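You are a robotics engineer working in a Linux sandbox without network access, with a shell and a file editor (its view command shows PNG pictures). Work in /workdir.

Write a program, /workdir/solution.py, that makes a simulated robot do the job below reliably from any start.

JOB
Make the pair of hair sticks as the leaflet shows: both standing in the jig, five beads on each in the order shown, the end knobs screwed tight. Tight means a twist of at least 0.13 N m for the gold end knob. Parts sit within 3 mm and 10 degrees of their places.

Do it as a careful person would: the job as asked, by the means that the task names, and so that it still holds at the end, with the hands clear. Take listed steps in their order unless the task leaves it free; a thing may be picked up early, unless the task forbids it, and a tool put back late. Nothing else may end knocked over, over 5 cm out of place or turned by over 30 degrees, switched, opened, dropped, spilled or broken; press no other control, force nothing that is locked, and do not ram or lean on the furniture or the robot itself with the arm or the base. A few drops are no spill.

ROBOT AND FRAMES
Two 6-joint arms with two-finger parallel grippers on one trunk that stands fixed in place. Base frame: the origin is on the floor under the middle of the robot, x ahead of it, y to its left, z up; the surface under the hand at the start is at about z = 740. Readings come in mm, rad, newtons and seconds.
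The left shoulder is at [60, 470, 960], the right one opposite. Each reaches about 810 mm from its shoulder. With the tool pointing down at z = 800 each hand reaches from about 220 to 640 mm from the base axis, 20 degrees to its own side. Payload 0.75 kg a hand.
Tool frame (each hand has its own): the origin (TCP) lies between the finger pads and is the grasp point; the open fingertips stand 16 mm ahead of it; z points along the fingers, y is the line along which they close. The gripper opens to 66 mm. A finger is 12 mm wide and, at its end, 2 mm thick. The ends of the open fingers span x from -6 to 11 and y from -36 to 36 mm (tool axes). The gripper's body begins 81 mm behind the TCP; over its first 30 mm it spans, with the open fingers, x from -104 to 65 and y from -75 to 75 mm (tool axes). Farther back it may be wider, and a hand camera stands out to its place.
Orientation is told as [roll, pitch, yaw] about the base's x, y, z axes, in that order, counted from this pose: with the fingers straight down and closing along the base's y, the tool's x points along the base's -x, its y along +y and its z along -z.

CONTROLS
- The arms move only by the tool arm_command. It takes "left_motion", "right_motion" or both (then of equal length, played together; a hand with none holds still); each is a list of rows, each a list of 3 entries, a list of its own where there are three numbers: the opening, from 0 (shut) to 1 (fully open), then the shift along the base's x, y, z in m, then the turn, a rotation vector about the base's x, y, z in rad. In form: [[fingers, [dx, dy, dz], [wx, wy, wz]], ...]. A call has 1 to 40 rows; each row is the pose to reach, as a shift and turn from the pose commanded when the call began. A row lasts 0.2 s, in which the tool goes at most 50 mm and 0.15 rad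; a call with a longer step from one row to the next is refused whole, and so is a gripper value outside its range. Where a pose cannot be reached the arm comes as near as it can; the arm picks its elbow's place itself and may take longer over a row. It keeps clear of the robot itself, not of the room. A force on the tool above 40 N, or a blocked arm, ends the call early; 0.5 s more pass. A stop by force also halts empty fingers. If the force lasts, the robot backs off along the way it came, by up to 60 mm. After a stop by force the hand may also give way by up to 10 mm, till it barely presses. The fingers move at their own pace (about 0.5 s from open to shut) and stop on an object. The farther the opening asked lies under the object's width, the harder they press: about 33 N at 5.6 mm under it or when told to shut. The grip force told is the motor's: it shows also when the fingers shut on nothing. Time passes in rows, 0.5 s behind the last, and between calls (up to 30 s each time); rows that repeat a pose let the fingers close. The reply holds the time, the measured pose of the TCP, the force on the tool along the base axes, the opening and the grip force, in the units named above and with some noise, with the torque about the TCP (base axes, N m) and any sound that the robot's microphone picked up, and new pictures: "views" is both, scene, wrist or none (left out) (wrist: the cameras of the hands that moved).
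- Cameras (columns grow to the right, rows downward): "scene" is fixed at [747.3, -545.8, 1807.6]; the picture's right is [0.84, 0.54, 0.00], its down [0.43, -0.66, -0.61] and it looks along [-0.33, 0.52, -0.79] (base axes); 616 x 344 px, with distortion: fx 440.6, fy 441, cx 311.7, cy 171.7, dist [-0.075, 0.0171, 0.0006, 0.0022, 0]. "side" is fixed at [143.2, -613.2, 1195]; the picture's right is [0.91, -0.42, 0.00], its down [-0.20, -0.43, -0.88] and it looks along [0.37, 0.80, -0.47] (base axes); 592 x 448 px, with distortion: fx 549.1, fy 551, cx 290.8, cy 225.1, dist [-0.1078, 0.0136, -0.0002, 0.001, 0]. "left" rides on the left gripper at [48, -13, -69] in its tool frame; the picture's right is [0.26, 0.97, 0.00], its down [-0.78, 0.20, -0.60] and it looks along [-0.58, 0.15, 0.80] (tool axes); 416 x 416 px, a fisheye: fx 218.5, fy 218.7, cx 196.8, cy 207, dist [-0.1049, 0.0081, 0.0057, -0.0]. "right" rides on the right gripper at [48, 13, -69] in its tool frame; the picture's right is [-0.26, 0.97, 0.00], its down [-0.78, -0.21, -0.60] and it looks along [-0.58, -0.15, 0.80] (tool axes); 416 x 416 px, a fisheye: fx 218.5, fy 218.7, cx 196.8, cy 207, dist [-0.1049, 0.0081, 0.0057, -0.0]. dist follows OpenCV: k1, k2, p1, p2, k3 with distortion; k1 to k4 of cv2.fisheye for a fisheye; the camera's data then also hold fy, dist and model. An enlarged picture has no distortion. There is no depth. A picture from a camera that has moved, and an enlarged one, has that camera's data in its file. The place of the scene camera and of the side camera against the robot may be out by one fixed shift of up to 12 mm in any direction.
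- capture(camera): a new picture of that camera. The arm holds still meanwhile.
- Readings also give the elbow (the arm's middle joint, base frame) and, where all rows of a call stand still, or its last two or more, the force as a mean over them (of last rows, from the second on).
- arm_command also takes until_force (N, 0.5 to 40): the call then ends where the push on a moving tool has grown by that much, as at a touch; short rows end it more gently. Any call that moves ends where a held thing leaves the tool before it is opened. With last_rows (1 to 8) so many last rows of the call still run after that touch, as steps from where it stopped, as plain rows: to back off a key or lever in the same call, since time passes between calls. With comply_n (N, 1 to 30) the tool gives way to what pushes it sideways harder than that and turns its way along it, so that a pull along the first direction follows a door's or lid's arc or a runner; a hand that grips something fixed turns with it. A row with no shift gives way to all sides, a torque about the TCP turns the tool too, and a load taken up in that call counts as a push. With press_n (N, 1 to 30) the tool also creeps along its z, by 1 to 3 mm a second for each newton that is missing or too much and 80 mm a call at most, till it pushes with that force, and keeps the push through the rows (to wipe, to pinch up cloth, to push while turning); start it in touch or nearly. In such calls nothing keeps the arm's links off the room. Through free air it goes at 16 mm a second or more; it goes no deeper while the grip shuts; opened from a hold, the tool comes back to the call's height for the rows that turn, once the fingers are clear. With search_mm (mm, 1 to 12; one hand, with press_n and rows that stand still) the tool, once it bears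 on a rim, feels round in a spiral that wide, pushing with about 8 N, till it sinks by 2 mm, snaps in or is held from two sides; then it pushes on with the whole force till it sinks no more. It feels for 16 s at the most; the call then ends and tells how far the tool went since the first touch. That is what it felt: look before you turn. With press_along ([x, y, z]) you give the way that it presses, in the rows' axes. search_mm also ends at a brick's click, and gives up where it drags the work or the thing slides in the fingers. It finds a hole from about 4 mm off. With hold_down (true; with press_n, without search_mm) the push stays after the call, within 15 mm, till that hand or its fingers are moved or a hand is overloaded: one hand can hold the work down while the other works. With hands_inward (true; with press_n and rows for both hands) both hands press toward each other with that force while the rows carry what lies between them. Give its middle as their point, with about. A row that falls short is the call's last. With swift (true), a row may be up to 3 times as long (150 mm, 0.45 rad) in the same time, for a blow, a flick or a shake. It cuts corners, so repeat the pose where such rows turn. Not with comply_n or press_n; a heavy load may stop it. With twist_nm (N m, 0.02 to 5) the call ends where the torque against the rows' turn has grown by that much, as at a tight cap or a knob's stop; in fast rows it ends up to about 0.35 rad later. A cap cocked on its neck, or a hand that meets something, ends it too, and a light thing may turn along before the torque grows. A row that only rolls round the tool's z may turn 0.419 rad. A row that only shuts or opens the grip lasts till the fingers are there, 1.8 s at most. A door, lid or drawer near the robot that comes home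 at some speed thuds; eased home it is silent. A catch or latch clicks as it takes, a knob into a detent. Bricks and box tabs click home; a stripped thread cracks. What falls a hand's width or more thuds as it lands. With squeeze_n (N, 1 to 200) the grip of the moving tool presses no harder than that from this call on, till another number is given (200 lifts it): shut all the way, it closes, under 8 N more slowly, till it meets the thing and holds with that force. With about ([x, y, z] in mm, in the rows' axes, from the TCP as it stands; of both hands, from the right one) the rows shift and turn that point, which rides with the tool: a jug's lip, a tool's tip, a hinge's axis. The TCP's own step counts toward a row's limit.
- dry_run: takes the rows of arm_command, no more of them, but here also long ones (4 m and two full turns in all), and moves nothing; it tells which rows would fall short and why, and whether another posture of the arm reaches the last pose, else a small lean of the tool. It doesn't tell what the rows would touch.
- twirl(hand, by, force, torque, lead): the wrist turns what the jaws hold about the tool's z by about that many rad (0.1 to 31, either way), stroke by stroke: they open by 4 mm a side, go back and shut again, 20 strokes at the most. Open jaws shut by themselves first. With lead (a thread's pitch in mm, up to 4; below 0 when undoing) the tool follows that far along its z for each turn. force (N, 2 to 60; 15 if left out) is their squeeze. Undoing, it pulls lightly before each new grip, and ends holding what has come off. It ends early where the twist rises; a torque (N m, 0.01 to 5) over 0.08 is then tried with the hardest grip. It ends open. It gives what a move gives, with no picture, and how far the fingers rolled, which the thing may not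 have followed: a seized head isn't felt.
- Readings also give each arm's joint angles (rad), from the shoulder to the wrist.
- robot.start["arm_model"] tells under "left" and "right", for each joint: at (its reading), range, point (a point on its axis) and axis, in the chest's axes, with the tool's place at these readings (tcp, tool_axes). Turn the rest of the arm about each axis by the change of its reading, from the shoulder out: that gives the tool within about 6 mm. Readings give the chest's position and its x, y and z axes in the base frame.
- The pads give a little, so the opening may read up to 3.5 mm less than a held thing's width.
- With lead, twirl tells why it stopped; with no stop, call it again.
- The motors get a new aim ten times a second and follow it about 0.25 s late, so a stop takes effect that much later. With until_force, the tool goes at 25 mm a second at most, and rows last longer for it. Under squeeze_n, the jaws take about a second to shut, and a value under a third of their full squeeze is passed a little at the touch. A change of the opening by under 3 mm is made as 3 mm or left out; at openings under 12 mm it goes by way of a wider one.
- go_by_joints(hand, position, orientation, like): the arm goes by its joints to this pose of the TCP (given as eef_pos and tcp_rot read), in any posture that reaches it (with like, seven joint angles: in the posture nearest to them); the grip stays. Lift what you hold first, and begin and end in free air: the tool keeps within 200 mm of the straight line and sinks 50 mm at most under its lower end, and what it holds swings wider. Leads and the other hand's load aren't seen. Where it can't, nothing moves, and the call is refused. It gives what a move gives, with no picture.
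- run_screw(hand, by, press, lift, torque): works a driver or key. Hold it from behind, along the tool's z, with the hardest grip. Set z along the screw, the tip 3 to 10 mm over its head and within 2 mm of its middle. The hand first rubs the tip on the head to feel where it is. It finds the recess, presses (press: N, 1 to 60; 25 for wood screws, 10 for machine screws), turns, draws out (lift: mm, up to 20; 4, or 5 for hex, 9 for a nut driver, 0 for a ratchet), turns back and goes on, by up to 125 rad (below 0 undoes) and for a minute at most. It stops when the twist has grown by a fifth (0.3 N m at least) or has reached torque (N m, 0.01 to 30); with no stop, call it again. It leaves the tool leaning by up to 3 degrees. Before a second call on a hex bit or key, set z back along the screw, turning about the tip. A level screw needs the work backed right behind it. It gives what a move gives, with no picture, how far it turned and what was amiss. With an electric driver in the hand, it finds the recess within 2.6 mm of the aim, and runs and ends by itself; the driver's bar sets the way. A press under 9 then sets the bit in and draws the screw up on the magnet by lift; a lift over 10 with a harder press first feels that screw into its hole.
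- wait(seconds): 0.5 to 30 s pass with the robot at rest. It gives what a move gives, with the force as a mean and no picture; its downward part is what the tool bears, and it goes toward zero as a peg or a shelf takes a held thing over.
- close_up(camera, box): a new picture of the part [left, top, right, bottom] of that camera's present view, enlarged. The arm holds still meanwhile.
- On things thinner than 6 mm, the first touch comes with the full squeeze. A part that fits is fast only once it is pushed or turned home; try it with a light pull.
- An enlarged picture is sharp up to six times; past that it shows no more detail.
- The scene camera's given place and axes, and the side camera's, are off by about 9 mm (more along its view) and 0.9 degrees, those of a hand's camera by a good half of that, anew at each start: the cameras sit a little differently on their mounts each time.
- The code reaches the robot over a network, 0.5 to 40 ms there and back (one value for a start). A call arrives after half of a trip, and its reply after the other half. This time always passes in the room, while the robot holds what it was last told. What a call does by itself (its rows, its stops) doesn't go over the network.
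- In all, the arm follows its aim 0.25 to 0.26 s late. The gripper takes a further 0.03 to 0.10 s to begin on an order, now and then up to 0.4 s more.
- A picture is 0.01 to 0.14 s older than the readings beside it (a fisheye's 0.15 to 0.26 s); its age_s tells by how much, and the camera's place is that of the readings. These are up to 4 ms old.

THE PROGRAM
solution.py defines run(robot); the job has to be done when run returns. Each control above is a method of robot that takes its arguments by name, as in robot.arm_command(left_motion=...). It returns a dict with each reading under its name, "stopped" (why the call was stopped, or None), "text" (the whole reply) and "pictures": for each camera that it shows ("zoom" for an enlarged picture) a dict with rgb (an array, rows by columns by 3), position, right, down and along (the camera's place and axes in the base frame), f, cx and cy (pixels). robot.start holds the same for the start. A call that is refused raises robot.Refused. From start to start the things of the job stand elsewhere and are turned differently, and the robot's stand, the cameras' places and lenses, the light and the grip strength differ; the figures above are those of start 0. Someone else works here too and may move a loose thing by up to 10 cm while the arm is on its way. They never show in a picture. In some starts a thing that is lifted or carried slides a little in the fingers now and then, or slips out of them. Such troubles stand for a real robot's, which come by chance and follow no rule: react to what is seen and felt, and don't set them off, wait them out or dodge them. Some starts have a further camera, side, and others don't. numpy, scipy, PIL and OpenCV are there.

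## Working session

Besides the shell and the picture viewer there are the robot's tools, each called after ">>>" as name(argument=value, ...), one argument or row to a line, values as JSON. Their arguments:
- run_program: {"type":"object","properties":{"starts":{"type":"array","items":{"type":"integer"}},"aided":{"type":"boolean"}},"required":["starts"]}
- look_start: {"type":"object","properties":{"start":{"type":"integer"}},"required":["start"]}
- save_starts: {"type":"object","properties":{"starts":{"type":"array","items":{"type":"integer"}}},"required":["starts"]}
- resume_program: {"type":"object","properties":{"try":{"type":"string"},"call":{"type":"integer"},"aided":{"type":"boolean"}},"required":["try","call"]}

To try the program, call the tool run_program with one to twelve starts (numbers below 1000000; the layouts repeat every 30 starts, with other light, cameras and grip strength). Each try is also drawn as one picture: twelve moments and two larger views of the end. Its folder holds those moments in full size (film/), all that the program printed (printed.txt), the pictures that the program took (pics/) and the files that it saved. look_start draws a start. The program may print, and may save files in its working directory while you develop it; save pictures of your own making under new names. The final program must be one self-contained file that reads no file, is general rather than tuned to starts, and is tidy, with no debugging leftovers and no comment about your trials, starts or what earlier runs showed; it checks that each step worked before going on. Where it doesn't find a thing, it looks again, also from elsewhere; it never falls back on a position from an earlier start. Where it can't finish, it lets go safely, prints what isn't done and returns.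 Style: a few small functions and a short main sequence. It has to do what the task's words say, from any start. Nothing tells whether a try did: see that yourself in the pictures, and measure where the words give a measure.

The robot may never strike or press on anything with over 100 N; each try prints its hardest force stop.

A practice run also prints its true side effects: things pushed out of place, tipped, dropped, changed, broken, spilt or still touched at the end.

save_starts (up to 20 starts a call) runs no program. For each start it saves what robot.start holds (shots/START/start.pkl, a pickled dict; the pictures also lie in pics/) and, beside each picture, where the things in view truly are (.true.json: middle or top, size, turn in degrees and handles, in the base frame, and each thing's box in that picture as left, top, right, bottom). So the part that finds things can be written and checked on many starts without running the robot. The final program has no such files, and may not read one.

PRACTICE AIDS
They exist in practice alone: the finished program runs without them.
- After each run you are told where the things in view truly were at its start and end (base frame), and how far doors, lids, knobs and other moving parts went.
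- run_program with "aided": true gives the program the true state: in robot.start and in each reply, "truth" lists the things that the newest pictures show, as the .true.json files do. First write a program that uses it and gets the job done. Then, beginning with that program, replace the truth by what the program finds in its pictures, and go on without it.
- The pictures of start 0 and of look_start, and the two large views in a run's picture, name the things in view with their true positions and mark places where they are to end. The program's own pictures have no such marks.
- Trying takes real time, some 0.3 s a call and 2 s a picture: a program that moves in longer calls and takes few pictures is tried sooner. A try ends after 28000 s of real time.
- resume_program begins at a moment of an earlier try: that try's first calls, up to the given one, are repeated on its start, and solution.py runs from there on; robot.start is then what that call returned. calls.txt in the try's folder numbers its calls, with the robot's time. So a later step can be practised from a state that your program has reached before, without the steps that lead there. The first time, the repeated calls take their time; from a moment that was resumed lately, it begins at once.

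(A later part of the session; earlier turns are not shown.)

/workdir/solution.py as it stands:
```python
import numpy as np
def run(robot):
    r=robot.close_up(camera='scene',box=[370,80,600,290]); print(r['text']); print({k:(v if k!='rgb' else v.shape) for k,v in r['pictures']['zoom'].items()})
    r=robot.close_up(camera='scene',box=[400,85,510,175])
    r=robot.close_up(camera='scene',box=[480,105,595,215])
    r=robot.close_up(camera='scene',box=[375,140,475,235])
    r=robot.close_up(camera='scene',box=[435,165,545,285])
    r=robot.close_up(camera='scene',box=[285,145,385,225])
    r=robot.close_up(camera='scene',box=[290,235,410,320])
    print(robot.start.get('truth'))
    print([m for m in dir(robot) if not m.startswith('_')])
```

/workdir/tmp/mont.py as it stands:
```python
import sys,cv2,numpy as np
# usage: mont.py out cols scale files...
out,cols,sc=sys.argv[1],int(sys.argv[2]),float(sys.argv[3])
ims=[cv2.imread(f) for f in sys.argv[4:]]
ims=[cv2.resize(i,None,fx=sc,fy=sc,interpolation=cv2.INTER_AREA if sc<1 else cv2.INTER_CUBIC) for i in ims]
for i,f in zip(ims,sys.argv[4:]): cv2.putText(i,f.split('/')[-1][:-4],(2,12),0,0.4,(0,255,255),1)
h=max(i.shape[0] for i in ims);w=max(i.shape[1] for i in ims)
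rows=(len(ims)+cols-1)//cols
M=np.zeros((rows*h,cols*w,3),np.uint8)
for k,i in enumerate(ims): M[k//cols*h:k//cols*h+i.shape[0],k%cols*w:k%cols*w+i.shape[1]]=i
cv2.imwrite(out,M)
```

View /workdir/tmp/m.png

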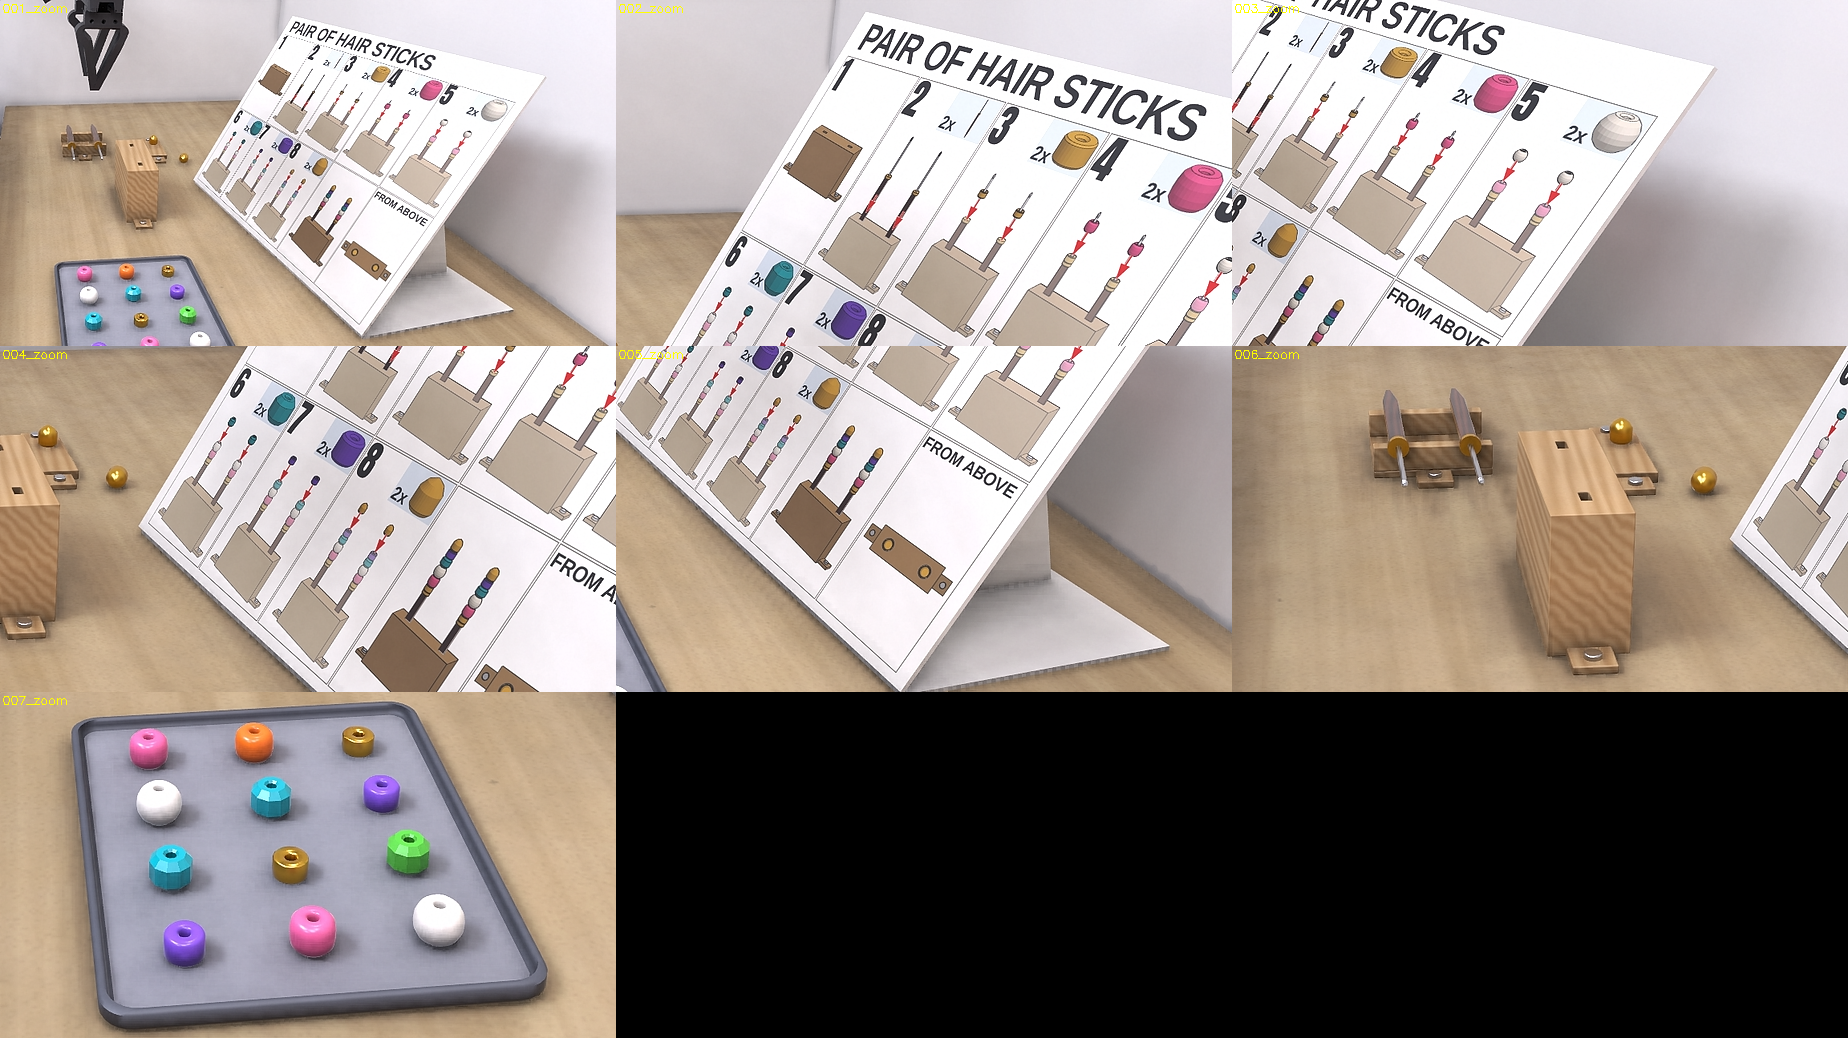

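```bash
cd /workdir; mkdir -p dev; cat > dev/lib0.py <<'E'
import numpy as np, cv2, pickle
from scipy.spatial.transform import Rotation as Rot
np.set_printoptions(precision=2,suppress=True,linewidth=200)
R0=np.diag([-1.,1.,-1.])
def rpy2R(a): return Rot.from_euler('xyz',a).as_matrix()@R0
def rv(v): return Rot.from_rotvec(v).as_matrix()
def logR(R): return Rot.from_matrix(R).as_rotvec()
def cam_R(p): 
    u,_,vt=np.linalg.svd(np.array([p['right'],p['down'],p['along']],float).T); return u@vt
def proj_c(p,X):
    X=np.atleast_2d(X); m=p.get('model')
    if m=='fisheye':
        r=np.hypot(X[:,0],X[:,1])+1e-12; t=np.arctan2(r,X[:,2]); k=p['dist']
        td=t*(1+k[0]*t**2+k[1]*t**4+k[2]*t**6+k[3]*t**8); x=X[:,0]/r*td; y=X[:,1]/r*td
    else:
        x=X[:,0]/X[:,2]; y=X[:,1]/X[:,2]
        if m=='radial':
            k1,k2,p1,p2,k3=p['dist']; r2=x*x+y*y; s=1+k1*r2+k2*r2**2+k3*r2**3
            x,y=x*s+2*p1*x*y+p2*(r2+2*x*x),y*s+p1*(r2+2*y*y)+2*p2*x*y
    return np.c_[x*p['f']+p['cx'],y*p.get('fy',p['f'])+p['cy']]
def proj(p,X): return proj_c(p,(np.atleast_2d(X)-p['position'])@cam_R(p))
def ray_c(p,uv):
    uv=np.atleast_2d(np.array(uv,float)); m=p.get('model')
    x=(uv[:,0]-p['cx'])/p['f']; y=(uv[:,1]-p['cy'])/p.get('fy',p['f'])
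    if m=='fisheye':
        td=np.hypot(x,y)+1e-12; t=td.copy(); k=p['dist']
        for _ in range(20): t=td/(1+k[0]*t**2+k[1]*t**4+k[2]*t**6+k[3]*t**8)
        return np.c_[x/td*np.sin(t),y/td*np.sin(t),np.cos(t)]
    if m=='radial':
        q=cv2.undistortPoints(np.c_[x,y][:,None],np.eye(3),np.array(p['dist']))[:,0]; x,y=q.T
    d=np.c_[x,y,np.ones(len(x))]; return d/np.linalg.norm(d,axis=1)[:,None]
def ray(p,uv): return ray_c(p,uv)@cam_R(p).T
def onz(p,uv,z):
    d=ray(p,uv); return p['position']+d*((z-p['position'][2])/d[:,2])[:,None]
class Arm:
    def __init__(s,robot,side):
        s.rb=robot; s.side=side; s.r=robot.start; s.g=1.0 if s.r[side+'_gripper_width']>60 else 0.; s.fish=robot.start.get('pictures',{}).get(side)
    @property
    def p(s): return np.array(s.r[s.side+'_eef_pos'])
    @property
    def R(s): return rpy2R(s.r[s.side+'_tcp_rot'])
    @property
    def F(s): return np.array(s.r[s.side+'_wrist_force'])
    @property
    def w(s): return s.r[s.side+'_gripper_width']
    def rows(s,rows,**k):
        s.r=s.rb.arm_command(**{s.side+'_motion':[[float(g),[float(x)/1000 for x in d],[float(x) for x in w]] for g,d,w in rows]},**k)
        if s.r['stopped']: print('STOP',s.r['stopped'])
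        return s.r
    def step(s,d,w=(0,0,0),v=30,hold=1,**k):
        d=np.array(d,float); w=np.array(w,float)
        n=int(max(1,np.ceil(np.linalg.norm(d)/v),np.ceil(np.linalg.norm(w)/0.12)))
        return s.rows([(s.g,d*min(i,n)/n,w*min(i,n)/n) for i in range(1,n+1+hold)],**k)
    def go(s,p,R=None,it=2,**k):
        R=s.R if R is None else R
        for i in range(it):
            s.step(np.array(p)-s.p,logR(R@s.R.T),**k)
        return s.r
    def grip(s,g,**k):
        s.g=g; return s.rows([(g,(0,0,0),(0,0,0))]*3,**k)
    def snap(s):
        s.fish=s.rb.capture(camera=s.side)['pictures'][s.side]; return s.fish
    def zoom(s,uv,half):
        u,v=[int(round(x)) for x in uv]
        return s.rb.close_up(camera=s.side,box=[max(0,u-half),max(0,v-half),min(416,u+half),min(416,v+half)])['pictures']['zoom']
def truth(r,name): return [np.array(t['centre']) for t in r['truth'] if name in t['name']]
E
cat > tmp/a.py <<'E'
exec(open('dev/lib0.py').read())
d=pickle.load(open('shots/0/start.pkl','rb'))
P=d['pictures']
def tri(obs):
    A=np.zeros((3,3));b=np.zeros(3)
    for p,uv in obs:
        r=ray(p,uv)[0];M=np.eye(3)-np.outer(r,r);A+=M;b+=M@p['position']
    return np.linalg.solve(A,b)
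print(tri([(P['side'],(313,211)),(P['scene'],(345,204))]))
print(onz(P['side'],[(322,264),(505,291),(357,212)],742))
print(tri([(P['side'],(433,51)),(P['scene'],(511,175))]))
print(proj(P['left'],[[388,302,764],[537,277,757]]))
E
python3 tmp/a.py
```

```text
[474.64  42.94 832.33]
[[ 488.42   24.34  742.  ]
 [ 696.19 -153.73  742.  ]
 [ 629.85  156.72  742.  ]]
[ 805.17  211.13 1012.53]
[[195.2  127.18]
 [164.48 192.95]]
```

```bash
cd /workdir; cat > dev/e1.py <<'E'
def run(robot):
    L=Arm(robot,'left'); Rr=Arm(robot,'right'); S={}
    def look(A,name,pts,half):
        f=A.snap(); S[name]=[A.r,f]
        for X in pts:
            S[name].append(A.zoom(proj(f,X)[0],half))
        print(name,A.p,np.degrees(A.r[A.side+'_tcp_rot']),A.F)
    Rr.go([350,-200,950],R0)
    L.go([412,302,860],R0)
    look(L,'sticks',[[412,302,764]],140)
    S['sticks']+=[L.zoom(proj(L.fish,X)[0],45) for X in [[412,225,764],[412,290,764],[412,370,764]]]
    L.go([520,300,820],R0)
    look(L,'knobs',[[538,300,757]],90)
    L.go([480,200,930],R0)
    L.go([475,85,890],R0)
    look(L,'jig',[[475,85,830]],130)
    Rr.go([412,-130,850],R0)
    look(Rr,'beads',[[412,-121,750]],130)
    pickle.dump(S,open('S.pkl','wb'))
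E
cat dev/lib0.py dev/e1.py > solution.py
```

```text
(no output)
```

>>> run_program(
  starts=[0],
  aided=true,
)

```text
start 0: the program ran to its end; ended at 17 s after 23 calls; force stops 0; side effects: none; picture: runs/005_start0/film.png
truly, at the start (base frame, mm): brown hair stick middle [388.0, 302.0, 764.0], turned 0.0 degrees; gold spacer bead middle [402.0, -141.0, 748.0], turned -116.0 degrees; pink barrel bead middle [398.0, -37.0, 751.0], turned -116.0 degrees; white pearl bead middle [426.0, -205.0, 752.0], turned -116.0 degrees; teal faceted bead middle [422.0, -100.0, 751.0], turned -116.0 degrees; purple drum bead middle [337.0, -160.0, 749.0], turned -116.0 degrees; brown hair stick middle [436.0, 302.0, 764.0], turned 0.0 degrees; gold spacer bead middle [488.0, -81.0, 748.0], turned -116.0 degrees; pink barrel bead middle [382.0, -182.0, 751.0], turned -116.0 degrees; white pearl bead middle [378.0, -78.0, 752.0], turned -116.0 degrees; teal faceted bead middle [357.0, -119.0, 751.0], turned -116.0 degrees; purple drum bead middle [467.0, -122.0, 749.0], turned -116.0 degrees; gold end knob middle [539.0, 323.0, 757.0], turned -91.0 degrees; gold end knob middle [537.0, 277.0, 757.0], turned -90.0 degrees; orange barrel bead middle [443.0, -59.0, 751.0], turned -116.0 degrees; bead tray middle [412.0, -121.0, 744.0], turned -116.0 degrees
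truly, at the end (base frame, mm): brown hair stick middle [388.0, 302.0, 764.0], turned 0.0 degrees; gold spacer bead middle [402.0, -141.0, 748.0], turned -116.0 degrees; pink barrel bead middle [398.0, -37.0, 751.0], turned -116.0 degrees; white pearl bead middle [426.0, -205.0, 752.0], turned -116.0 degrees; teal faceted bead middle [422.0, -100.0, 751.0], turned -116.0 degrees; purple drum bead middle [337.0, -160.0, 749.0], turned -116.0 degrees; brown hair stick middle [436.0, 302.0, 764.0], turned 0.0 degrees; gold spacer bead middle [488.0, -81.0, 748.0], turned -116.0 degrees; pink barrel bead middle [382.0, -182.0, 751.0], turned -116.0 degrees; white pearl bead middle [378.0, -78.0, 752.0], turned -116.0 degrees; teal faceted bead middle [357.0, -119.0, 751.0], turned -116.0 degrees; purple drum bead middle [467.0, -122.0, 749.0], turned -116.0 degrees; gold end knob middle [539.0, 323.0, 757.0], turned -91.0 degrees; gold end knob middle [537.0, 277.0, 757.0], turned -90.0 degrees; bead tray middle [412.0, -121.0, 744.0], turned -116.0 degrees; green faceted bead middle [447.0, -163.0, 751.0], turned -116.0 degrees
sticks [411.9 302.7 859.4] [-0.06 -0.23 -0.11] [ 2.  -0.6  2.9]
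knobs [520.7 300.  820. ] [0.17 0.29 0.11] [-8.2  3.4  1.3]
jig [474.2  83.2 890.2] [0.   0.06 0.11] [-6.7  4.6 -0.4]
beads [ 413.5 -129.   849.3] [ 0.29 -0.4  -0.34] [-6.1 -6.  -0.2]
```

```bash
cd /workdir; d=$(ls -d runs/*|tail -1); ls $d $d/pics; python3 tmp/mont.py tmp/m.png 4 1 $(ls $d/pics/*.png | grep -v 000_)
```

```text
runs/005_start0:
S.pkl
calls.txt
film
film.png
pics
printed.txt
solution.py

runs/005_start0/pics:
000_left.json
000_left.png
000_right.json
000_right.png
000_scene.json
000_scene.png
000_side.json
000_side.png
006_left.json
006_left.png
007_zoom.json
007_zoom.png
008_zoom.json
008_zoom.png
009_zoom.json
009_zoom.png
010_zoom.json
010_zoom.png
013_left.json
013_left.png
014_zoom.json
014_zoom.png
020_left.json
020_left.png
021_zoom.json
021_zoom.png
025_right.json
025_right.png
026_zoom.json
026_zoom.png
```

View /workdir/tmp/m.png

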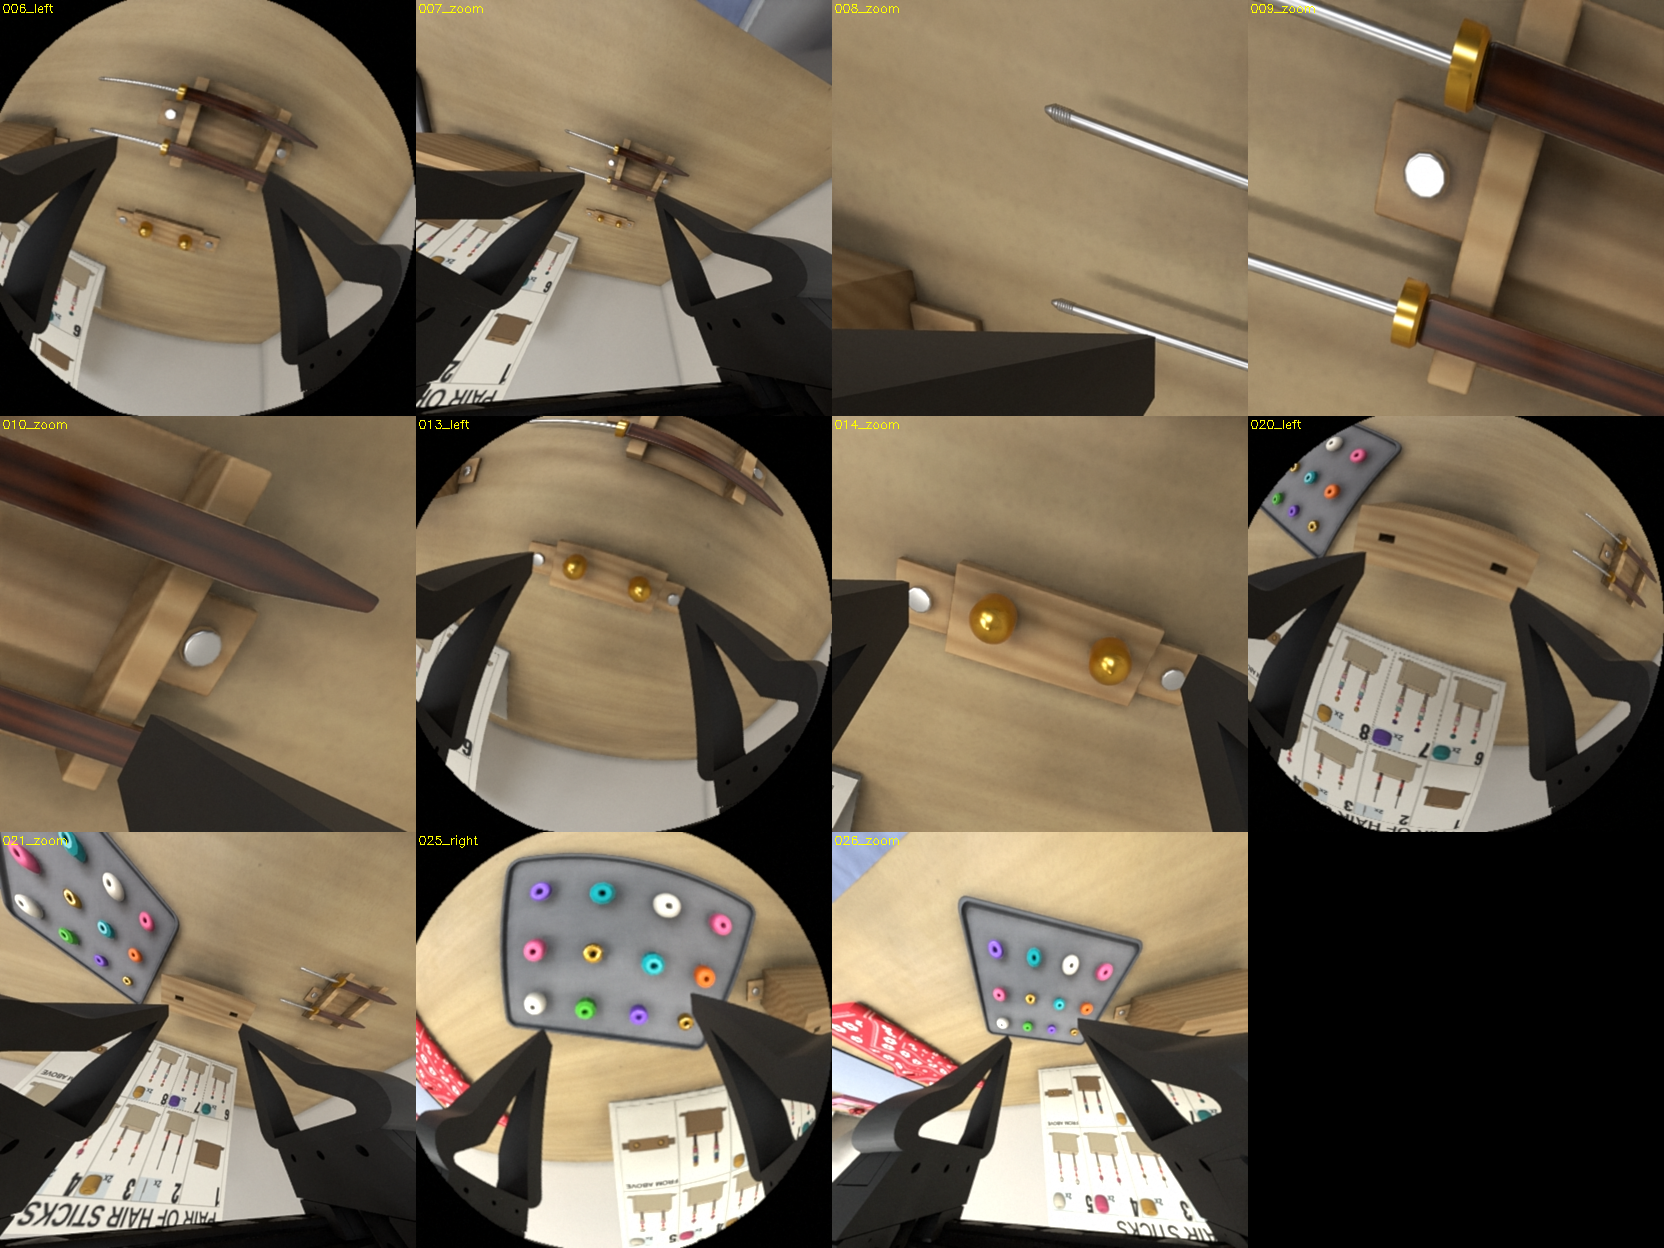

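```bash
cd /workdir; cat > tmp/a.py <<'E'
exec(open('dev/lib0.py').read())
S=pickle.load(open('runs/005_start0/S.pkl','rb'))
for k,v in S.items():
    print(k)
    for p in v[1:]: print('   ',{a:(b if a!='rgb' else b.shape) for a,b in p.items() if a not in('dist',)})
print(S['jig'][0]['text'])
z=S['sticks']
print('tips',onz(z[3],[(214,108),(220,302)],764))
print('collar',onz(z[4],[(220,65),(162,312)],764))
print('point',onz(z[5],[(376,187)],764))
print('edges',onz(z[4],[(243,42),(233,108),(180,299),(171,342)],767))
print('knobs',onz(S['knobs'][2],[(162,203),(277,246)],757))
print('board',onz(S['knobs'][2],[(127,148),(332,212),(296,290),(114,235)],748))
for zz in (820,830,840): print('jig',zz,onz(S['jig'][1],[(139,122),(250,153)],zz))
E
python3 tmp/a.py
```

```text
sticks
    {'position': array([362.7, 290.4, 928.2]), 'right': array([-0.26,  0.97, -0.01]), 'down': array([0.77, 0.21, 0.6 ]), 'along': array([ 0.58,  0.15, -0.8 ]), 'f': 218.5, 'cx': 196.8, 'cy': 207.0, 'fy': 218.7, 'model': 'fisheye', 'age_s': 0.216, 'rgb': (416, 416, 3)}
    {'position': array([362.7, 290.4, 928.2]), 'right': array([-0.26,  0.97, -0.01]), 'down': array([0.77, 0.21, 0.6 ]), 'along': array([ 0.58,  0.15, -0.8 ]), 'f': 97.0, 'cx': 207.8, 'cy': 207.8, 'age_s': 0.226, 'rgb': (416, 416, 3)}
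    {'position': array([362.7, 290.5, 928.2]), 'right': array([-0.26,  0.97, -0.01]), 'down': array([0.77, 0.21, 0.6 ]), 'along': array([ 0.58,  0.15, -0.8 ]), 'f': 521.6, 'cx': 532.1, 'cy': 526.1, 'age_s': 0.202, 'rgb': (416, 416, 3)}
    {'position': array([362.7, 290.5, 928.2]), 'right': array([-0.26,  0.97, -0.01]), 'down': array([0.77, 0.21, 0.6 ]), 'along': array([ 0.58,  0.15, -0.8 ]), 'f': 775.0, 'cx': 278.9, 'cy': 534.3, 'age_s': 0.202, 'rgb': (416, 416, 3)}
    {'position': array([362.7, 290.5, 928.1]), 'right': array([-0.26,  0.97, -0.  ]), 'down': array([0.77, 0.21, 0.6 ]), 'along': array([ 0.58,  0.15, -0.8 ]), 'f': 711.8, 'cx': -102.9, 'cy': 422.9, 'age_s': 0.212, 'rgb': (416, 416, 3)}
knobs
    {'position': array([472.2, 287.6, 889.2]), 'right': array([-0.26,  0.97,  0.  ]), 'down': array([0.78, 0.21, 0.59]), 'along': array([ 0.57,  0.15, -0.8 ]), 'f': 218.5, 'cx': 196.8, 'cy': 207.0, 'fy': 218.7, 'model': 'fisheye', 'age_s': 0.205, 'rgb': (416, 416, 3)}
    {'position': array([472.2, 287.6, 889.2]), 'right': array([-0.26,  0.97,  0.  ]), 'down': array([0.78, 0.21, 0.59]), 'along': array([ 0.57,  0.15, -0.8 ]), 'f': 381.4, 'cx': 230.0, 'cy': 304.8, 'age_s': 0.205, 'rgb': (416, 416, 3)}
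jig
    {'position': array([425.4,  71. , 959.3]), 'right': array([-0.26,  0.97, -0.  ]), 'down': array([0.77, 0.21, 0.6 ]), 'along': array([ 0.58,  0.15, -0.8 ]), 'f': 218.5, 'cx': 196.8, 'cy': 207.0, 'fy': 218.7, 'model': 'fisheye', 'age_s': 0.223, 'rgb': (416, 416, 3)}
    {'position': array([425.4,  71. , 959.3]), 'right': array([-0.26,  0.97, -0.  ]), 'down': array([0.77, 0.21, 0.6 ]), 'along': array([ 0.58,  0.15, -0.8 ]), 'f': 97.0, 'cx': 207.8, 'cy': 207.8, 'age_s': 0.21, 'rgb': (416, 416, 3)}
beads
    {'position': array([ 366.3, -116.9,  918.9]), 'right': array([0.26, 0.97, 0.01]), 'down': array([ 0.77, -0.21,  0.6 ]), 'along': array([ 0.58, -0.15, -0.8 ]), 'f': 218.5, 'cx': 196.8, 'cy': 207.0, 'fy': 218.7, 'model': 'fisheye', 'age_s': 0.225, 'rgb': (416, 416, 3)}
    {'position': array([ 366.3, -116.9,  918.9]), 'right': array([0.26, 0.97, 0.01]), 'down': array([ 0.77, -0.21,  0.6 ]), 'along': array([ 0.58, -0.15, -0.8 ]), 'f': 97.0, 'cx': 207.8, 'cy': 207.8, 'age_s': 0.225, 'rgb': (416, 416, 3)}
clock: 14.0
left_eef_pos: [474.2, 83.2, 890.2]
left_tcp_rot: [0.0, 0.001, 0.002]
left_wrist_force: [-6.7, 4.6, -0.4]
left_ft_torque: [0.04, 0.01, -0.02]
left_gripper_width: 65.9
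left_grasp_force: 0.1
left_joint angles: [0.75, 0.867, 0.0, 0.766, 0.002, 1.51, 0.752]
left_elbow: [256.0, 287.9, 1109.1]
right_eef_pos: [349.6, -200.8, 950.3]
right_tcp_rot: [0.002, 0.002, 0.0]
right_wrist_force: [2.3, 3.2, -1.1]
right_ft_torque: [-0.04, 0.04, -0.02]
right_gripper_width: 65.9
right_grasp_force: 0.1
right_joint angles: [0.747, 0.175, 0.0, 1.717, 0.003, 1.25, 0.745]
right_elbow: [141.0, -395.0, 1245.0]
left joints allow a turn about the tool's z of: [3.665, -2.269]
chest position: [0.0, 0.0, 959.8]
chest axes: [[1.0, 0.0, 0.0], [0.0, 1.0, 0.0], [0.0, 0.0, 1.0]]
tips [[377.74 212.54 764.  ]
 [425.21 209.84 764.  ]]
collar [[381.32 283.46 764.  ]
 [429.86 281.05 764.  ]]
point [[387.6  410.21 764.  ]]
edges [[376.53 286.77 767.  ]
 [387.02 287.35 767.  ]
 [424.84 284.43 767.  ]
 [434.82 284.27 767.  ]]
knobs [[528.68 277.64 757.  ]
 [534.39 323.31 757.  ]]
board [[515.68 261.89 748.  ]
 [519.08 341.62 748.  ]
 [557.25 341.18 748.  ]
 [550.89 260.28 748.  ]]
jig 820 [[467.2   41.67 820.  ]
 [470.05 121.16 820.  ]]
jig 830 [[464.2   43.77 830.  ]
 [466.85 117.56 830.  ]]
jig 840 [[461.19  45.88 840.  ]
 [463.64 113.96 840.  ]]
```

```bash
cd /workdir; cat > dev/e2.py <<'E'
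def run(robot):
    A=Arm(robot,'right'); S=[]
    X=truth(robot.start,'teal')[0]
    A.go(X+[0,0,120],R0); A.go(X+[0,0,40],R0)
    f=A.snap(); uv=proj(f,X)[0]
    for ax in range(3):
        for st in [0.7]*5+[-0.7]*10+[0.7]*5:
            d=np.zeros(3); d[ax]=st
            A.step(d,hold=1)
            z=A.zoom(uv,60)
            S.append((d,A.r,z))
    A.go(X+[0,0,120],R0)
    for g in (1,0.6,0.45,0.3,0.2,0.1,0):
        A.grip(g); f=A.snap(); z=A.zoom((200,170),45 if g<0.5 else 90); S.append((g,A.r,z,f))
    pickle.dump(S,open('S.pkl','wb'))
E
cat dev/lib0.py dev/e2.py > solution.py
```

```text
(no output)
```

>>> run_program(
  starts=[0],
  aided=true,
)

```text
start 0: the program ran to its end; ended at 72 s after 148 calls; force stops 0; side effects: none; picture: runs/006_start0/film.png
truly, at the start (base frame, mm): brown hair stick middle [388.0, 302.0, 764.0], turned 0.0 degrees; gold spacer bead middle [402.0, -141.0, 748.0], turned -116.0 degrees; pink barrel bead middle [398.0, -37.0, 751.0], turned -116.0 degrees; white pearl bead middle [426.0, -205.0, 752.0], turned -116.0 degrees; teal faceted bead middle [422.0, -100.0, 751.0], turned -116.0 degrees; purple drum bead middle [337.0, -160.0, 749.0], turned -116.0 degrees; brown hair stick middle [436.0, 302.0, 764.0], turned 0.0 degrees; gold spacer bead middle [488.0, -81.0, 748.0], turned -116.0 degrees; pink barrel bead middle [382.0, -182.0, 751.0], turned -116.0 degrees; white pearl bead middle [378.0, -78.0, 752.0], turned -116.0 degrees; teal faceted bead middle [357.0, -119.0, 751.0], turned -116.0 degrees; purple drum bead middle [467.0, -122.0, 749.0], turned -116.0 degrees; gold end knob middle [539.0, 323.0, 757.0], turned -91.0 degrees; gold end knob middle [537.0, 277.0, 757.0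], turned -90.0 degrees; orange barrel bead middle [443.0, -59.0, 751.0], turned -116.0 degrees; bead tray middle [412.0, -121.0, 744.0], turned -116.0 degrees
truly, at the end (base frame, mm): brown hair stick middle [388.0, 302.0, 764.0], turned 0.0 degrees; gold spacer bead middle [382.0, -118.0, 748.0], turned -113.0 degrees; pink barrel bead middle [398.0, -37.0, 751.0], turned -116.0 degrees; white pearl bead middle [426.0, -205.0, 752.0], turned -116.0 degrees; teal faceted bead middle [422.0, -100.0, 751.0], turned -116.0 degrees; purple drum bead middle [337.0, -160.0, 749.0], turned -116.0 degrees; brown hair stick middle [436.0, 302.0, 764.0], turned 0.0 degrees; gold spacer bead middle [488.0, -81.0, 748.0], turned -116.0 degrees; pink barrel bead middle [382.0, -182.0, 751.0], turned -116.0 degrees; white pearl bead middle [378.0, -78.0, 752.0], turned -116.0 degrees; teal faceted bead middle [357.0, -119.0, 751.0], turned -116.0 degrees; purple drum bead middle [467.0, -122.0, 749.0], turned -116.0 degrees; gold end knob middle [539.0, 323.0, 757.0], turned -91.0 degrees; gold end knob middle [537.0, 277.0, 757.0], turned -90.0 degrees; orange barrel bead middle [443.0, -59.0, 751.0], turned -116.0 degrees; bead tray middle [412.0, -121.0, 744.0], turned -116.0 degrees
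```

```bash
cd /workdir; d=$(ls -d runs/*|tail -1); cat > tmp/a.py <<E
exec(open('dev/lib0.py').read())
S=pickle.load(open('$d/S.pkl','rb'))
c=np.zeros(3);X=None
for d,r,z in S[:60]:
    c=c+d
    h=cv2.cvtColor(z['rgb'],cv2.COLOR_RGB2HSV)
    m=((abs(h[...,0].astype(int)-92)<10)&(h[...,1]>110)).astype(np.uint8)
    cs=max(cv2.findContours(m,0,1)[0],key=cv2.contourArea); M=cv2.moments(cv2.convexHull(cs)); uv=(M['m10']/M['m00'],M['m01']/M['m00'])
    if X is None: X=onz(z,uv,751)[0]; p0=np.array(r['right_eef_pos']); 
    print(c,np.array(r['right_eef_pos'])-p0,np.degrees(r['right_tcp_rot']),'seen',onz(z,uv,751)[0][:2]-X[:2],r['right_wrist_force'],r['clock'])
ims=[]
for g,r,z,f in S[60:]: print(g,r['right_gripper_width'],z['f']); ims.append(z['rgb'][:,:,::-1])
ims.append(S[0][2]['rgb'][:,:,::-1])
cv2.imwrite('tmp/m.png',np.vstack([np.hstack(ims[:4]),np.hstack(ims[4:])]))
E
python3 tmp/a.py
```

```text
[0.7 0.  0. ] [0. 0. 0.] [ 0.23  0.   -0.11] seen [0. 0.] [-2.9, -2.1, 1.3] 6.0
[1.4 0.  0. ] [ 0.1 -0.1 -0.2] [ 0.23  0.   -0.11] seen [-0.03  0.15] [-2.3, -1.9, 1.7] 6.9
[2.1 0.  0. ] [-0.4 -0.9 -2.2] [ 0.    0.06 -0.11] seen [-0.15 -0.03] [-6.9, -6.5, 2.0] 7.8
[2.8 0.  0. ] [ 0.4 -0.7 -2.8] [ 0.    0.17 -0.11] seen [0.26 0.09] [-6.6, -5.7, 0.9] 8.8
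[3.5 0.  0. ] [ 0.6 -0.6 -2.7] [ 0.    0.06 -0.11] seen [0.04 0.04] [-5.5, -5.1, 1.4] 9.7
[2.8 0.  0. ] [ 0.7 -0.6 -2.7] [ 0.    0.06 -0.11] seen [ 0.02 -0.02] [-5.2, -5.4, 2.2] 10.6
[2.1 0.  0. ] [ 0.8 -0.6 -2.8] [ 0.    0.06 -0.11] seen [0.02 0.02] [-2.7, -1.4, 1.4] 11.5
[1.4 0.  0. ] [ 0.8 -0.7 -2.9] [ 0.    0.06 -0.11] seen [-0.04 -0.04] [0.3, 0.2, 1.6] 12.5
[0.7 0.  0. ] [ 0.7 -0.8 -3.2] [ 0.    0.17 -0.11] seen [ 0.05 -0.04] [0.4, 0.1, 1.4] 13.4
[-0.  0.  0.] [-0.1 -1.6 -3.9] [-0.23  0.29 -0.11] seen [-0.  0.] [2.9, 2.4, 0.2] 14.3
[-0.7  0.   0. ] [-0.3 -1.7 -4.1] [-0.23  0.29 -0.11] seen [-0.    0.01] [2.8, 2.1, 0.9] 15.2
[-1.4  0.   0. ] [-0.5 -1.5 -4.6] [-0.23  0.29  0.  ] seen [0.2  0.12] [2.3, 2.1, 0.5] 16.1
[-2.1  0.   0. ] [-2.3 -2.1 -6.4] [-0.4   0.52  0.  ] seen [0.44 0.23] [3.9, 3.5, 0.1] 17.1
[-2.8  0.   0. ] [-2.4 -2.2 -6.5] [-0.4   0.52  0.  ] seen [0.52 0.2 ] [3.7, 3.1, 1.2] 18.0
[-3.5  0.   0. ] [-3.7 -2.8 -8.2] [-0.52  0.57  0.  ] seen [0.8  0.22] [4.0, 4.0, 0.7] 18.9
[-2.8  0.   0. ] [-3.8 -2.9 -8.3] [-0.52  0.57  0.  ] seen [0.86 0.24] [0.6, 1.4, -1.1] 19.8
[-2.1  0.   0. ] [-3.8 -2.8 -8.3] [-0.52  0.57  0.11] seen [0.84 0.3 ] [-2.2, -1.4, 0.4] 20.8
[-1.4  0.   0. ] [-3.7 -2.8 -8.2] [-0.52  0.57  0.11] seen [0.76 0.24] [-0.9, -1.6, 0.9] 21.7
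[-0.7  0.   0. ] [-3.6 -2.7 -8.1] [-0.52  0.52  0.  ] seen [0.85 0.3 ] [-4.3, -3.8, 0.0] 22.6
[0. 0. 0.] [-3.4 -2.5 -7.7] [-0.4   0.52  0.  ] seen [0.95 0.25] [-3.6, -4.4, -0.4] 23.5
[0.  0.7 0. ] [-2.6 -2.5 -6.8] [-0.4   0.52  0.  ] seen [0.57 0.22] [-4.3, -4.9, -0.1] 24.5
[0.  1.4 0. ] [-2.3 -1.6 -6. ] [-0.29  0.4   0.  ] seen [0.61 0.22] [-4.2, -5.3, 0.7] 25.4
[0.  2.1 0. ] [-2.  -1.2 -5.6] [-0.29  0.4   0.  ] seen [0.6  0.21] [-5.3, -4.7, 0.9] 26.3
[0.  2.8 0. ] [-0.8 -0.3 -4.3] [-0.17  0.29  0.  ] seen [1.02 0.16] [-6.7, -6.0, -0.2] 27.2
[0.  3.5 0. ] [-0.7 -0.2 -4.2] [-0.17  0.23  0.11] seen [ 0.21 -0.26] [-6.1, -6.2, 0.3] 28.1
[0.  2.8 0. ] [-0.6  0.  -4.2] [-0.06  0.23  0.11] seen [ 0.25 -0.22] [-5.1, -4.7, 1.7] 29.1
[0.  2.1 0. ] [-0.6  0.1 -4.2] [-0.06  0.23  0.11] seen [ 0.25 -0.2 ] [-0.6, -1.9, 2.1] 30.0
[0.  1.4 0. ] [-0.6  0.1 -4.2] [-0.06  0.23  0.11] seen [ 0.26 -0.2 ] [-1.5, -1.7, 0.8] 30.9
[0.  0.7 0. ] [-1.  -0.4 -4.8] [-0.17  0.29  0.11] seen [ 0.21 -0.22] [3.2, 2.4, 1.3] 31.8
[ 0. -0.  0.] [-1.2 -0.5 -4.8] [-0.17  0.29  0.11] seen [ 0.32 -0.18] [2.2, 2.7, 1.8] 32.8
[ 0.  -0.7  0. ] [-2.3 -1.6 -6.5] [-0.4   0.46  0.11] seen [0.44 0.22] [2.7, 3.2, 0.2] 33.7
[ 0.  -1.4  0. ] [-2.  -2.  -6.6] [-0.4   0.46  0.  ] seen [0.63 0.05] [1.0, 2.6, 1.1] 34.6
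[ 0.  -2.1  0. ] [-2.3 -3.  -7.6] [-0.52  0.57  0.  ] seen [0.92 0.14] [1.7, 2.5, 0.5] 35.5
[ 0.  -2.8  0. ] [-1.9 -3.2 -7.7] [-0.4   0.46 -0.11] seen [0.62 0.32] [3.7, 3.5, -1.2] 36.4
[ 0.  -3.5  0. ] [-2.3 -4.6 -8.9] [-0.52  0.57 -0.11] seen [0.76 0.3 ] [3.9, 4.0, 0.1] 37.4
[ 0.  -2.8  0. ] [-2.3 -4.7 -9. ] [-0.52  0.57 -0.11] seen [0.71 0.36] [0.6, 0.3, 0.2] 38.3
[ 0.  -2.1  0. ] [-2.2 -4.7 -8.9] [-0.52  0.57 -0.11] seen [0.65 0.29] [-0.3, 0.8, -0.6] 39.2
[ 0.  -1.4  0. ] [-2.2 -4.7 -8.9] [-0.52  0.57 -0.11] seen [0.74 0.29] [-0.6, -1.3, -1.6] 40.1
[ 0.  -0.7  0. ] [-2.  -4.5 -8.5] [-0.52  0.57 -0.11] seen [0.66 0.39] [-3.4, -5.2, 0.2] 41.0
[0. 0. 0.] [-1.6 -4.  -8.1] [-0.4   0.46 -0.11] seen [0.86 0.47] [-3.6, -4.1, 0.8] 42.0
[0.  0.  0.7] [-1.5 -3.8 -7.9] [-0.4   0.46 -0.11] seen [0.83 0.34] [-3.0, -4.6, -0.2] 42.9
[0.  0.  1.4] [-1.8 -4.  -7.8] [-0.52  0.57 -0.11] seen [0.75 0.38] [-3.7, -2.5, -1.2] 43.8
[0.  0.  2.1] [-1.8 -3.6 -6.7] [-0.57  0.63 -0.11] seen [0.57 0.34] [-4.1, -4.9, -0.2] 44.7
[0.  0.  2.8] [-1.7 -3.4 -6.6] [-0.57  0.63  0.  ] seen [0.54 0.4 ] [-3.8, -4.5, -0.6] 45.7
[0.  0.  3.5] [-1.6 -3.3 -6.4] [-0.57  0.63  0.  ] seen [0.41 0.35] [-0.7, -1.8, -0.8] 46.6
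[0.  0.  2.8] [-1.6 -3.2 -6.3] [-0.52  0.63  0.  ] seen [0.39 0.37] [-1.2, -1.6, 0.2] 47.5
[0.  0.  2.1] [-1.6 -3.1 -6.3] [-0.52  0.63  0.  ] seen [0.4  0.29] [-1.4, -1.6, 1.4] 48.4
[0.  0.  1.4] [-1.5 -3.2 -6.3] [-0.52  0.63  0.  ] seen [0.38 0.3 ] [-1.0, -0.8, -0.3] 49.3
[0.  0.  0.7] [-1.4 -3.1 -6.3] [-0.52  0.63  0.  ] seen [0.55 0.25] [-1.9, -1.7, 0.2] 50.3
[ 0.  0. -0.] [-1.4 -3.  -6.3] [-0.52  0.63  0.  ] seen [0.57 0.23] [-1.8, -0.6, 0.6] 51.2
[ 0.   0.  -0.7] [-1.4 -2.9 -6.2] [-0.52  0.52  0.  ] seen [0.53 0.23] [-1.7, -0.7, 2.1] 52.1
[ 0.   0.  -1.4] [-1.3 -2.7 -6.2] [-0.52  0.52  0.  ] seen [0.53 0.17] [-2.7, -2.0, 1.5] 53.0
[ 0.   0.  -2.1] [-0.5 -2.  -6.4] [-0.29  0.29  0.  ] seen [ 0.4  -0.04] [0.6, 0.9, 1.5] 54.0
[ 0.   0.  -2.8] [-0.5 -2.  -6.6] [-0.29  0.29  0.  ] seen [0.51 0.03] [0.5, 0.5, 0.9] 54.9
[ 0.   0.  -3.5] [-0.5 -2.  -6.7] [-0.29  0.29  0.  ] seen [ 0.51 -0.  ] [-2.0, -1.4, 1.6] 55.8
[ 0.   0.  -2.8] [-0.5 -1.9 -6.7] [-0.29  0.29  0.  ] seen [ 0.5  -0.08] [-2.3, -2.6, 0.7] 56.7
[ 0.   0.  -2.1] [-0.4 -1.9 -6.7] [-0.29  0.29  0.  ] seen [ 0.41 -0.02] [-1.7, -2.3, 1.8] 57.6
[ 0.   0.  -1.4] [-0.5 -1.9 -6.8] [-0.29  0.29  0.  ] seen [ 0.49 -0.03] [0.1, -0.6, 0.8] 58.6
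[ 0.   0.  -0.7] [-0.5 -2.  -6.9] [-0.29  0.29  0.  ] seen [ 0.56 -0.07] [0.4, 0.2, 0.0] 59.5
[0. 0. 0.] [-0.7 -2.1 -6.9] [-0.29  0.4   0.  ] seen [ 0.46 -0.01] [-2.8, -2.2, 0.5] 60.4
1 65.9 382.3
0.6 40.0 382.3
0.45 30.1 925.7
0.3 20.0 925.7
0.2 13.0 925.7
0.1 6.1 925.7
0 0.0 925.7
```

View /workdir/tmp/m.png

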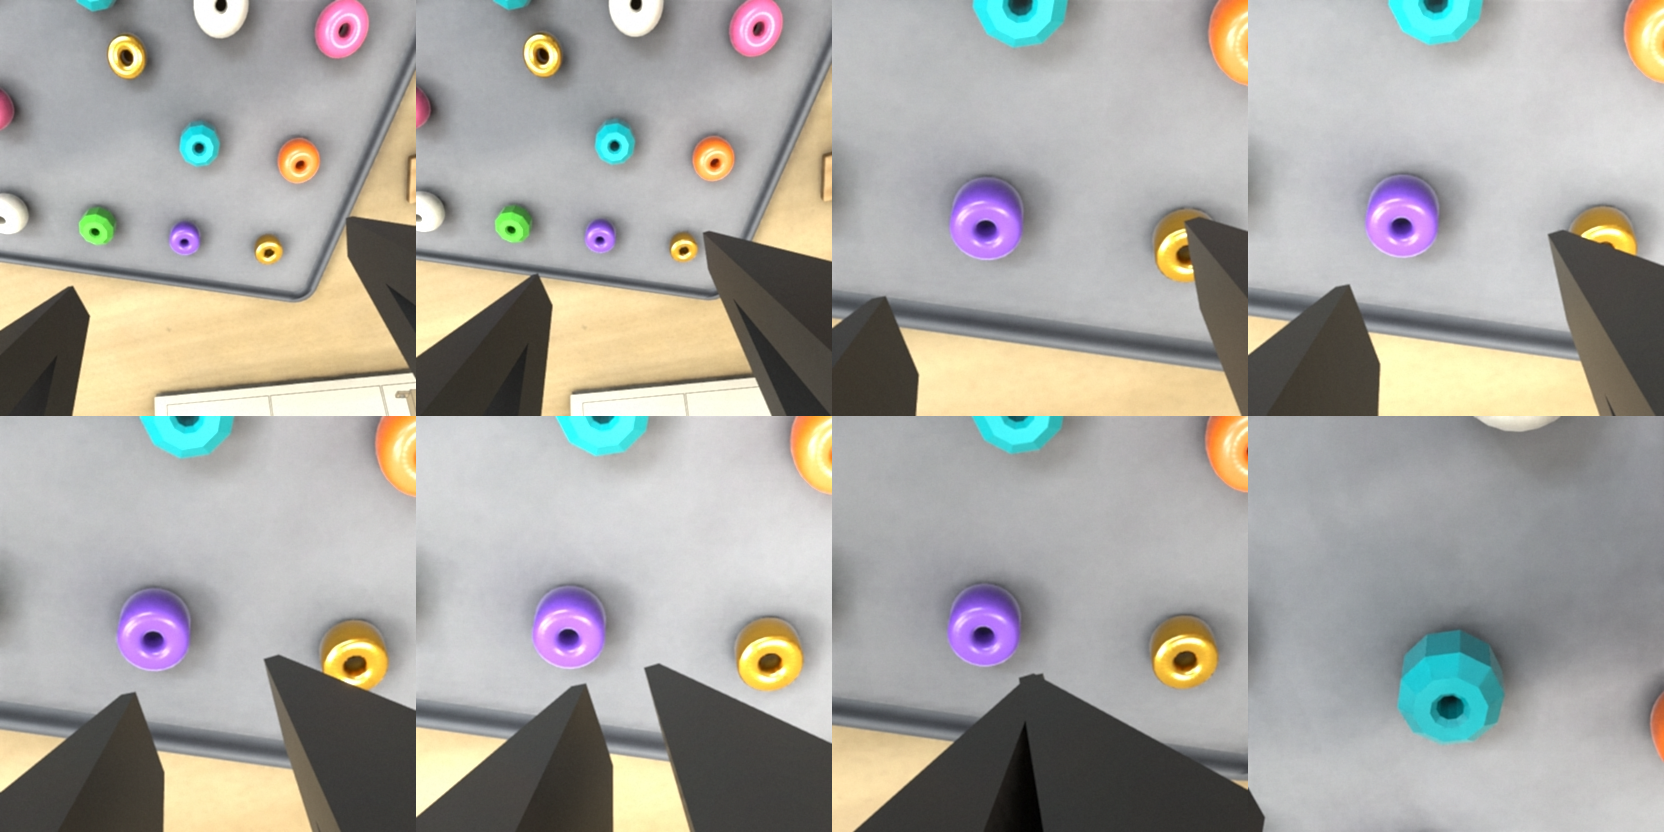

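```bash
cd /workdir; cat >> dev/lib0.py <<'E'
class Kin:
    def __init__(s,start,side):
        m=start['arm_model'][side]; I=[0,1,3,4,5,6]
        C=np.array(start['chest axes'],float).T; c=np.array(start['chest position'],float)
        s.at=np.array(m['at'])[I]; s.pt=np.array(m['point'])[I]@C.T+c; ax=np.array(m['axis'])[I]@C.T; s.ax=ax/np.linalg.norm(ax,axis=1)[:,None]
        s.rng=np.array(m['range'])[I]
        s.p=C@np.array(m['tcp'])+c; u,_,vt=np.linalg.svd(C@np.array(m['tool_axes']).T); s.R=u@vt
    def fk(s,q,jac=False):
        R=np.eye(3);t=np.zeros(3);A=[];P=[]
        for a,p,d in zip(s.ax,s.pt,q-s.at):
            A.append(R@a);P.append(R@p+t); Q=rv(a*d); t=t+R@(p-Q@p); R=R@Q
        p=R@s.p+t
        if not jac: return p,R@s.R
        A=np.array(A); return p,R@s.R,np.vstack([np.cross(A,p-np.array(P)).T,A.T])
    def ik(s,p,R,q):
        q=np.array(q,float)
        for _ in range(30):
            pp,RR,J=s.fk(q,True); e=np.r_[p-pp,logR(R@RR.T)]; d=np.linalg.solve(J,e); q+=d*min(1,0.5/(abs(d).max()+1e-12))
            if abs(d).max()<1e-7:break
        return q
def joints(r,side): return np.array(r[side+'_joint angles'])[[0,1,3,4,5,6]]
E
cat > dev/e3.py <<'E'
def run(robot):
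    A=Arm(robot,'right'); K=Kin(robot.start,'right'); S=[]
    cp,cR=A.p,A.R
    def play(poses):
        nonlocal cp,cR
        A.rows([(1,p-cp,logR(R@cR.T)) for p,R in poses]); cp,cR=poses[-1]
    def line(p,R):
        n=int(np.linalg.norm(p-cp)/30+2); play([(cp+(p-cp)*i/n,rv(logR(R@cR.T)*i/n)@cR) for i in range(1,n+1)])
    rng=np.random.default_rng(0)
    for T in ([400,-150,850],[475,100,990]):
        line(np.array(T,float),R0)
        q0=K.ik(cp,cR,joints(A.r,'right'))
        for i in range(10):
            dq=np.array([1,-1,1,1,1,1])*0.025
            q=q0+rng.normal(size=6)*0.002*(i>4)
            play([K.fk(q+dq*k) for k in (1,1,.75,.5,.25,0,0)])
            S.append(('runup',q,A.r))
        for i in range(3):
            A.r=robot.wait(seconds=2); S.append(('wait',q,A.r))
        for i in range(8):
            dq=rng.choice([-1,1],6)*0.02
            q=q0
            play([K.fk(q+dq*k) for k in (1,1,.75,.5,.25,0,0)])
            S.append(('dir'+str(-np.sign(dq).astype(int)),q,A.r))
        for i in range(8):
            dq=rng.choice([-1,1],6)*0.015
            play([K.fk(q+dq*(1-k/24)*(-1)**k) for k in range(25)])
            S.append(('dither',q,A.r))
    pickle.dump((robot.start,S),open('S.pkl','wb'))
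E
cat dev/lib0.py dev/e3.py > solution.py
cat > tmp/a.py <<E
exec(open('dev/lib0.py').read())
import sys
st,S=pickle.load(open(sys.argv[1]+'/S.pkl','rb'))
K=Kin(st,'right')
np.set_printoptions(precision=1)
for n,q,r in S:
    p=np.array(r['right_eef_pos']);qm=K.ik(p,rpy2R(r['right_tcp_rot']),q)
    print(n,(qm-q)*1000,p-K.fk(q)[0])
print((qm-joints(r,'right'))*1000,q)
E
```

```text
(no output)
```

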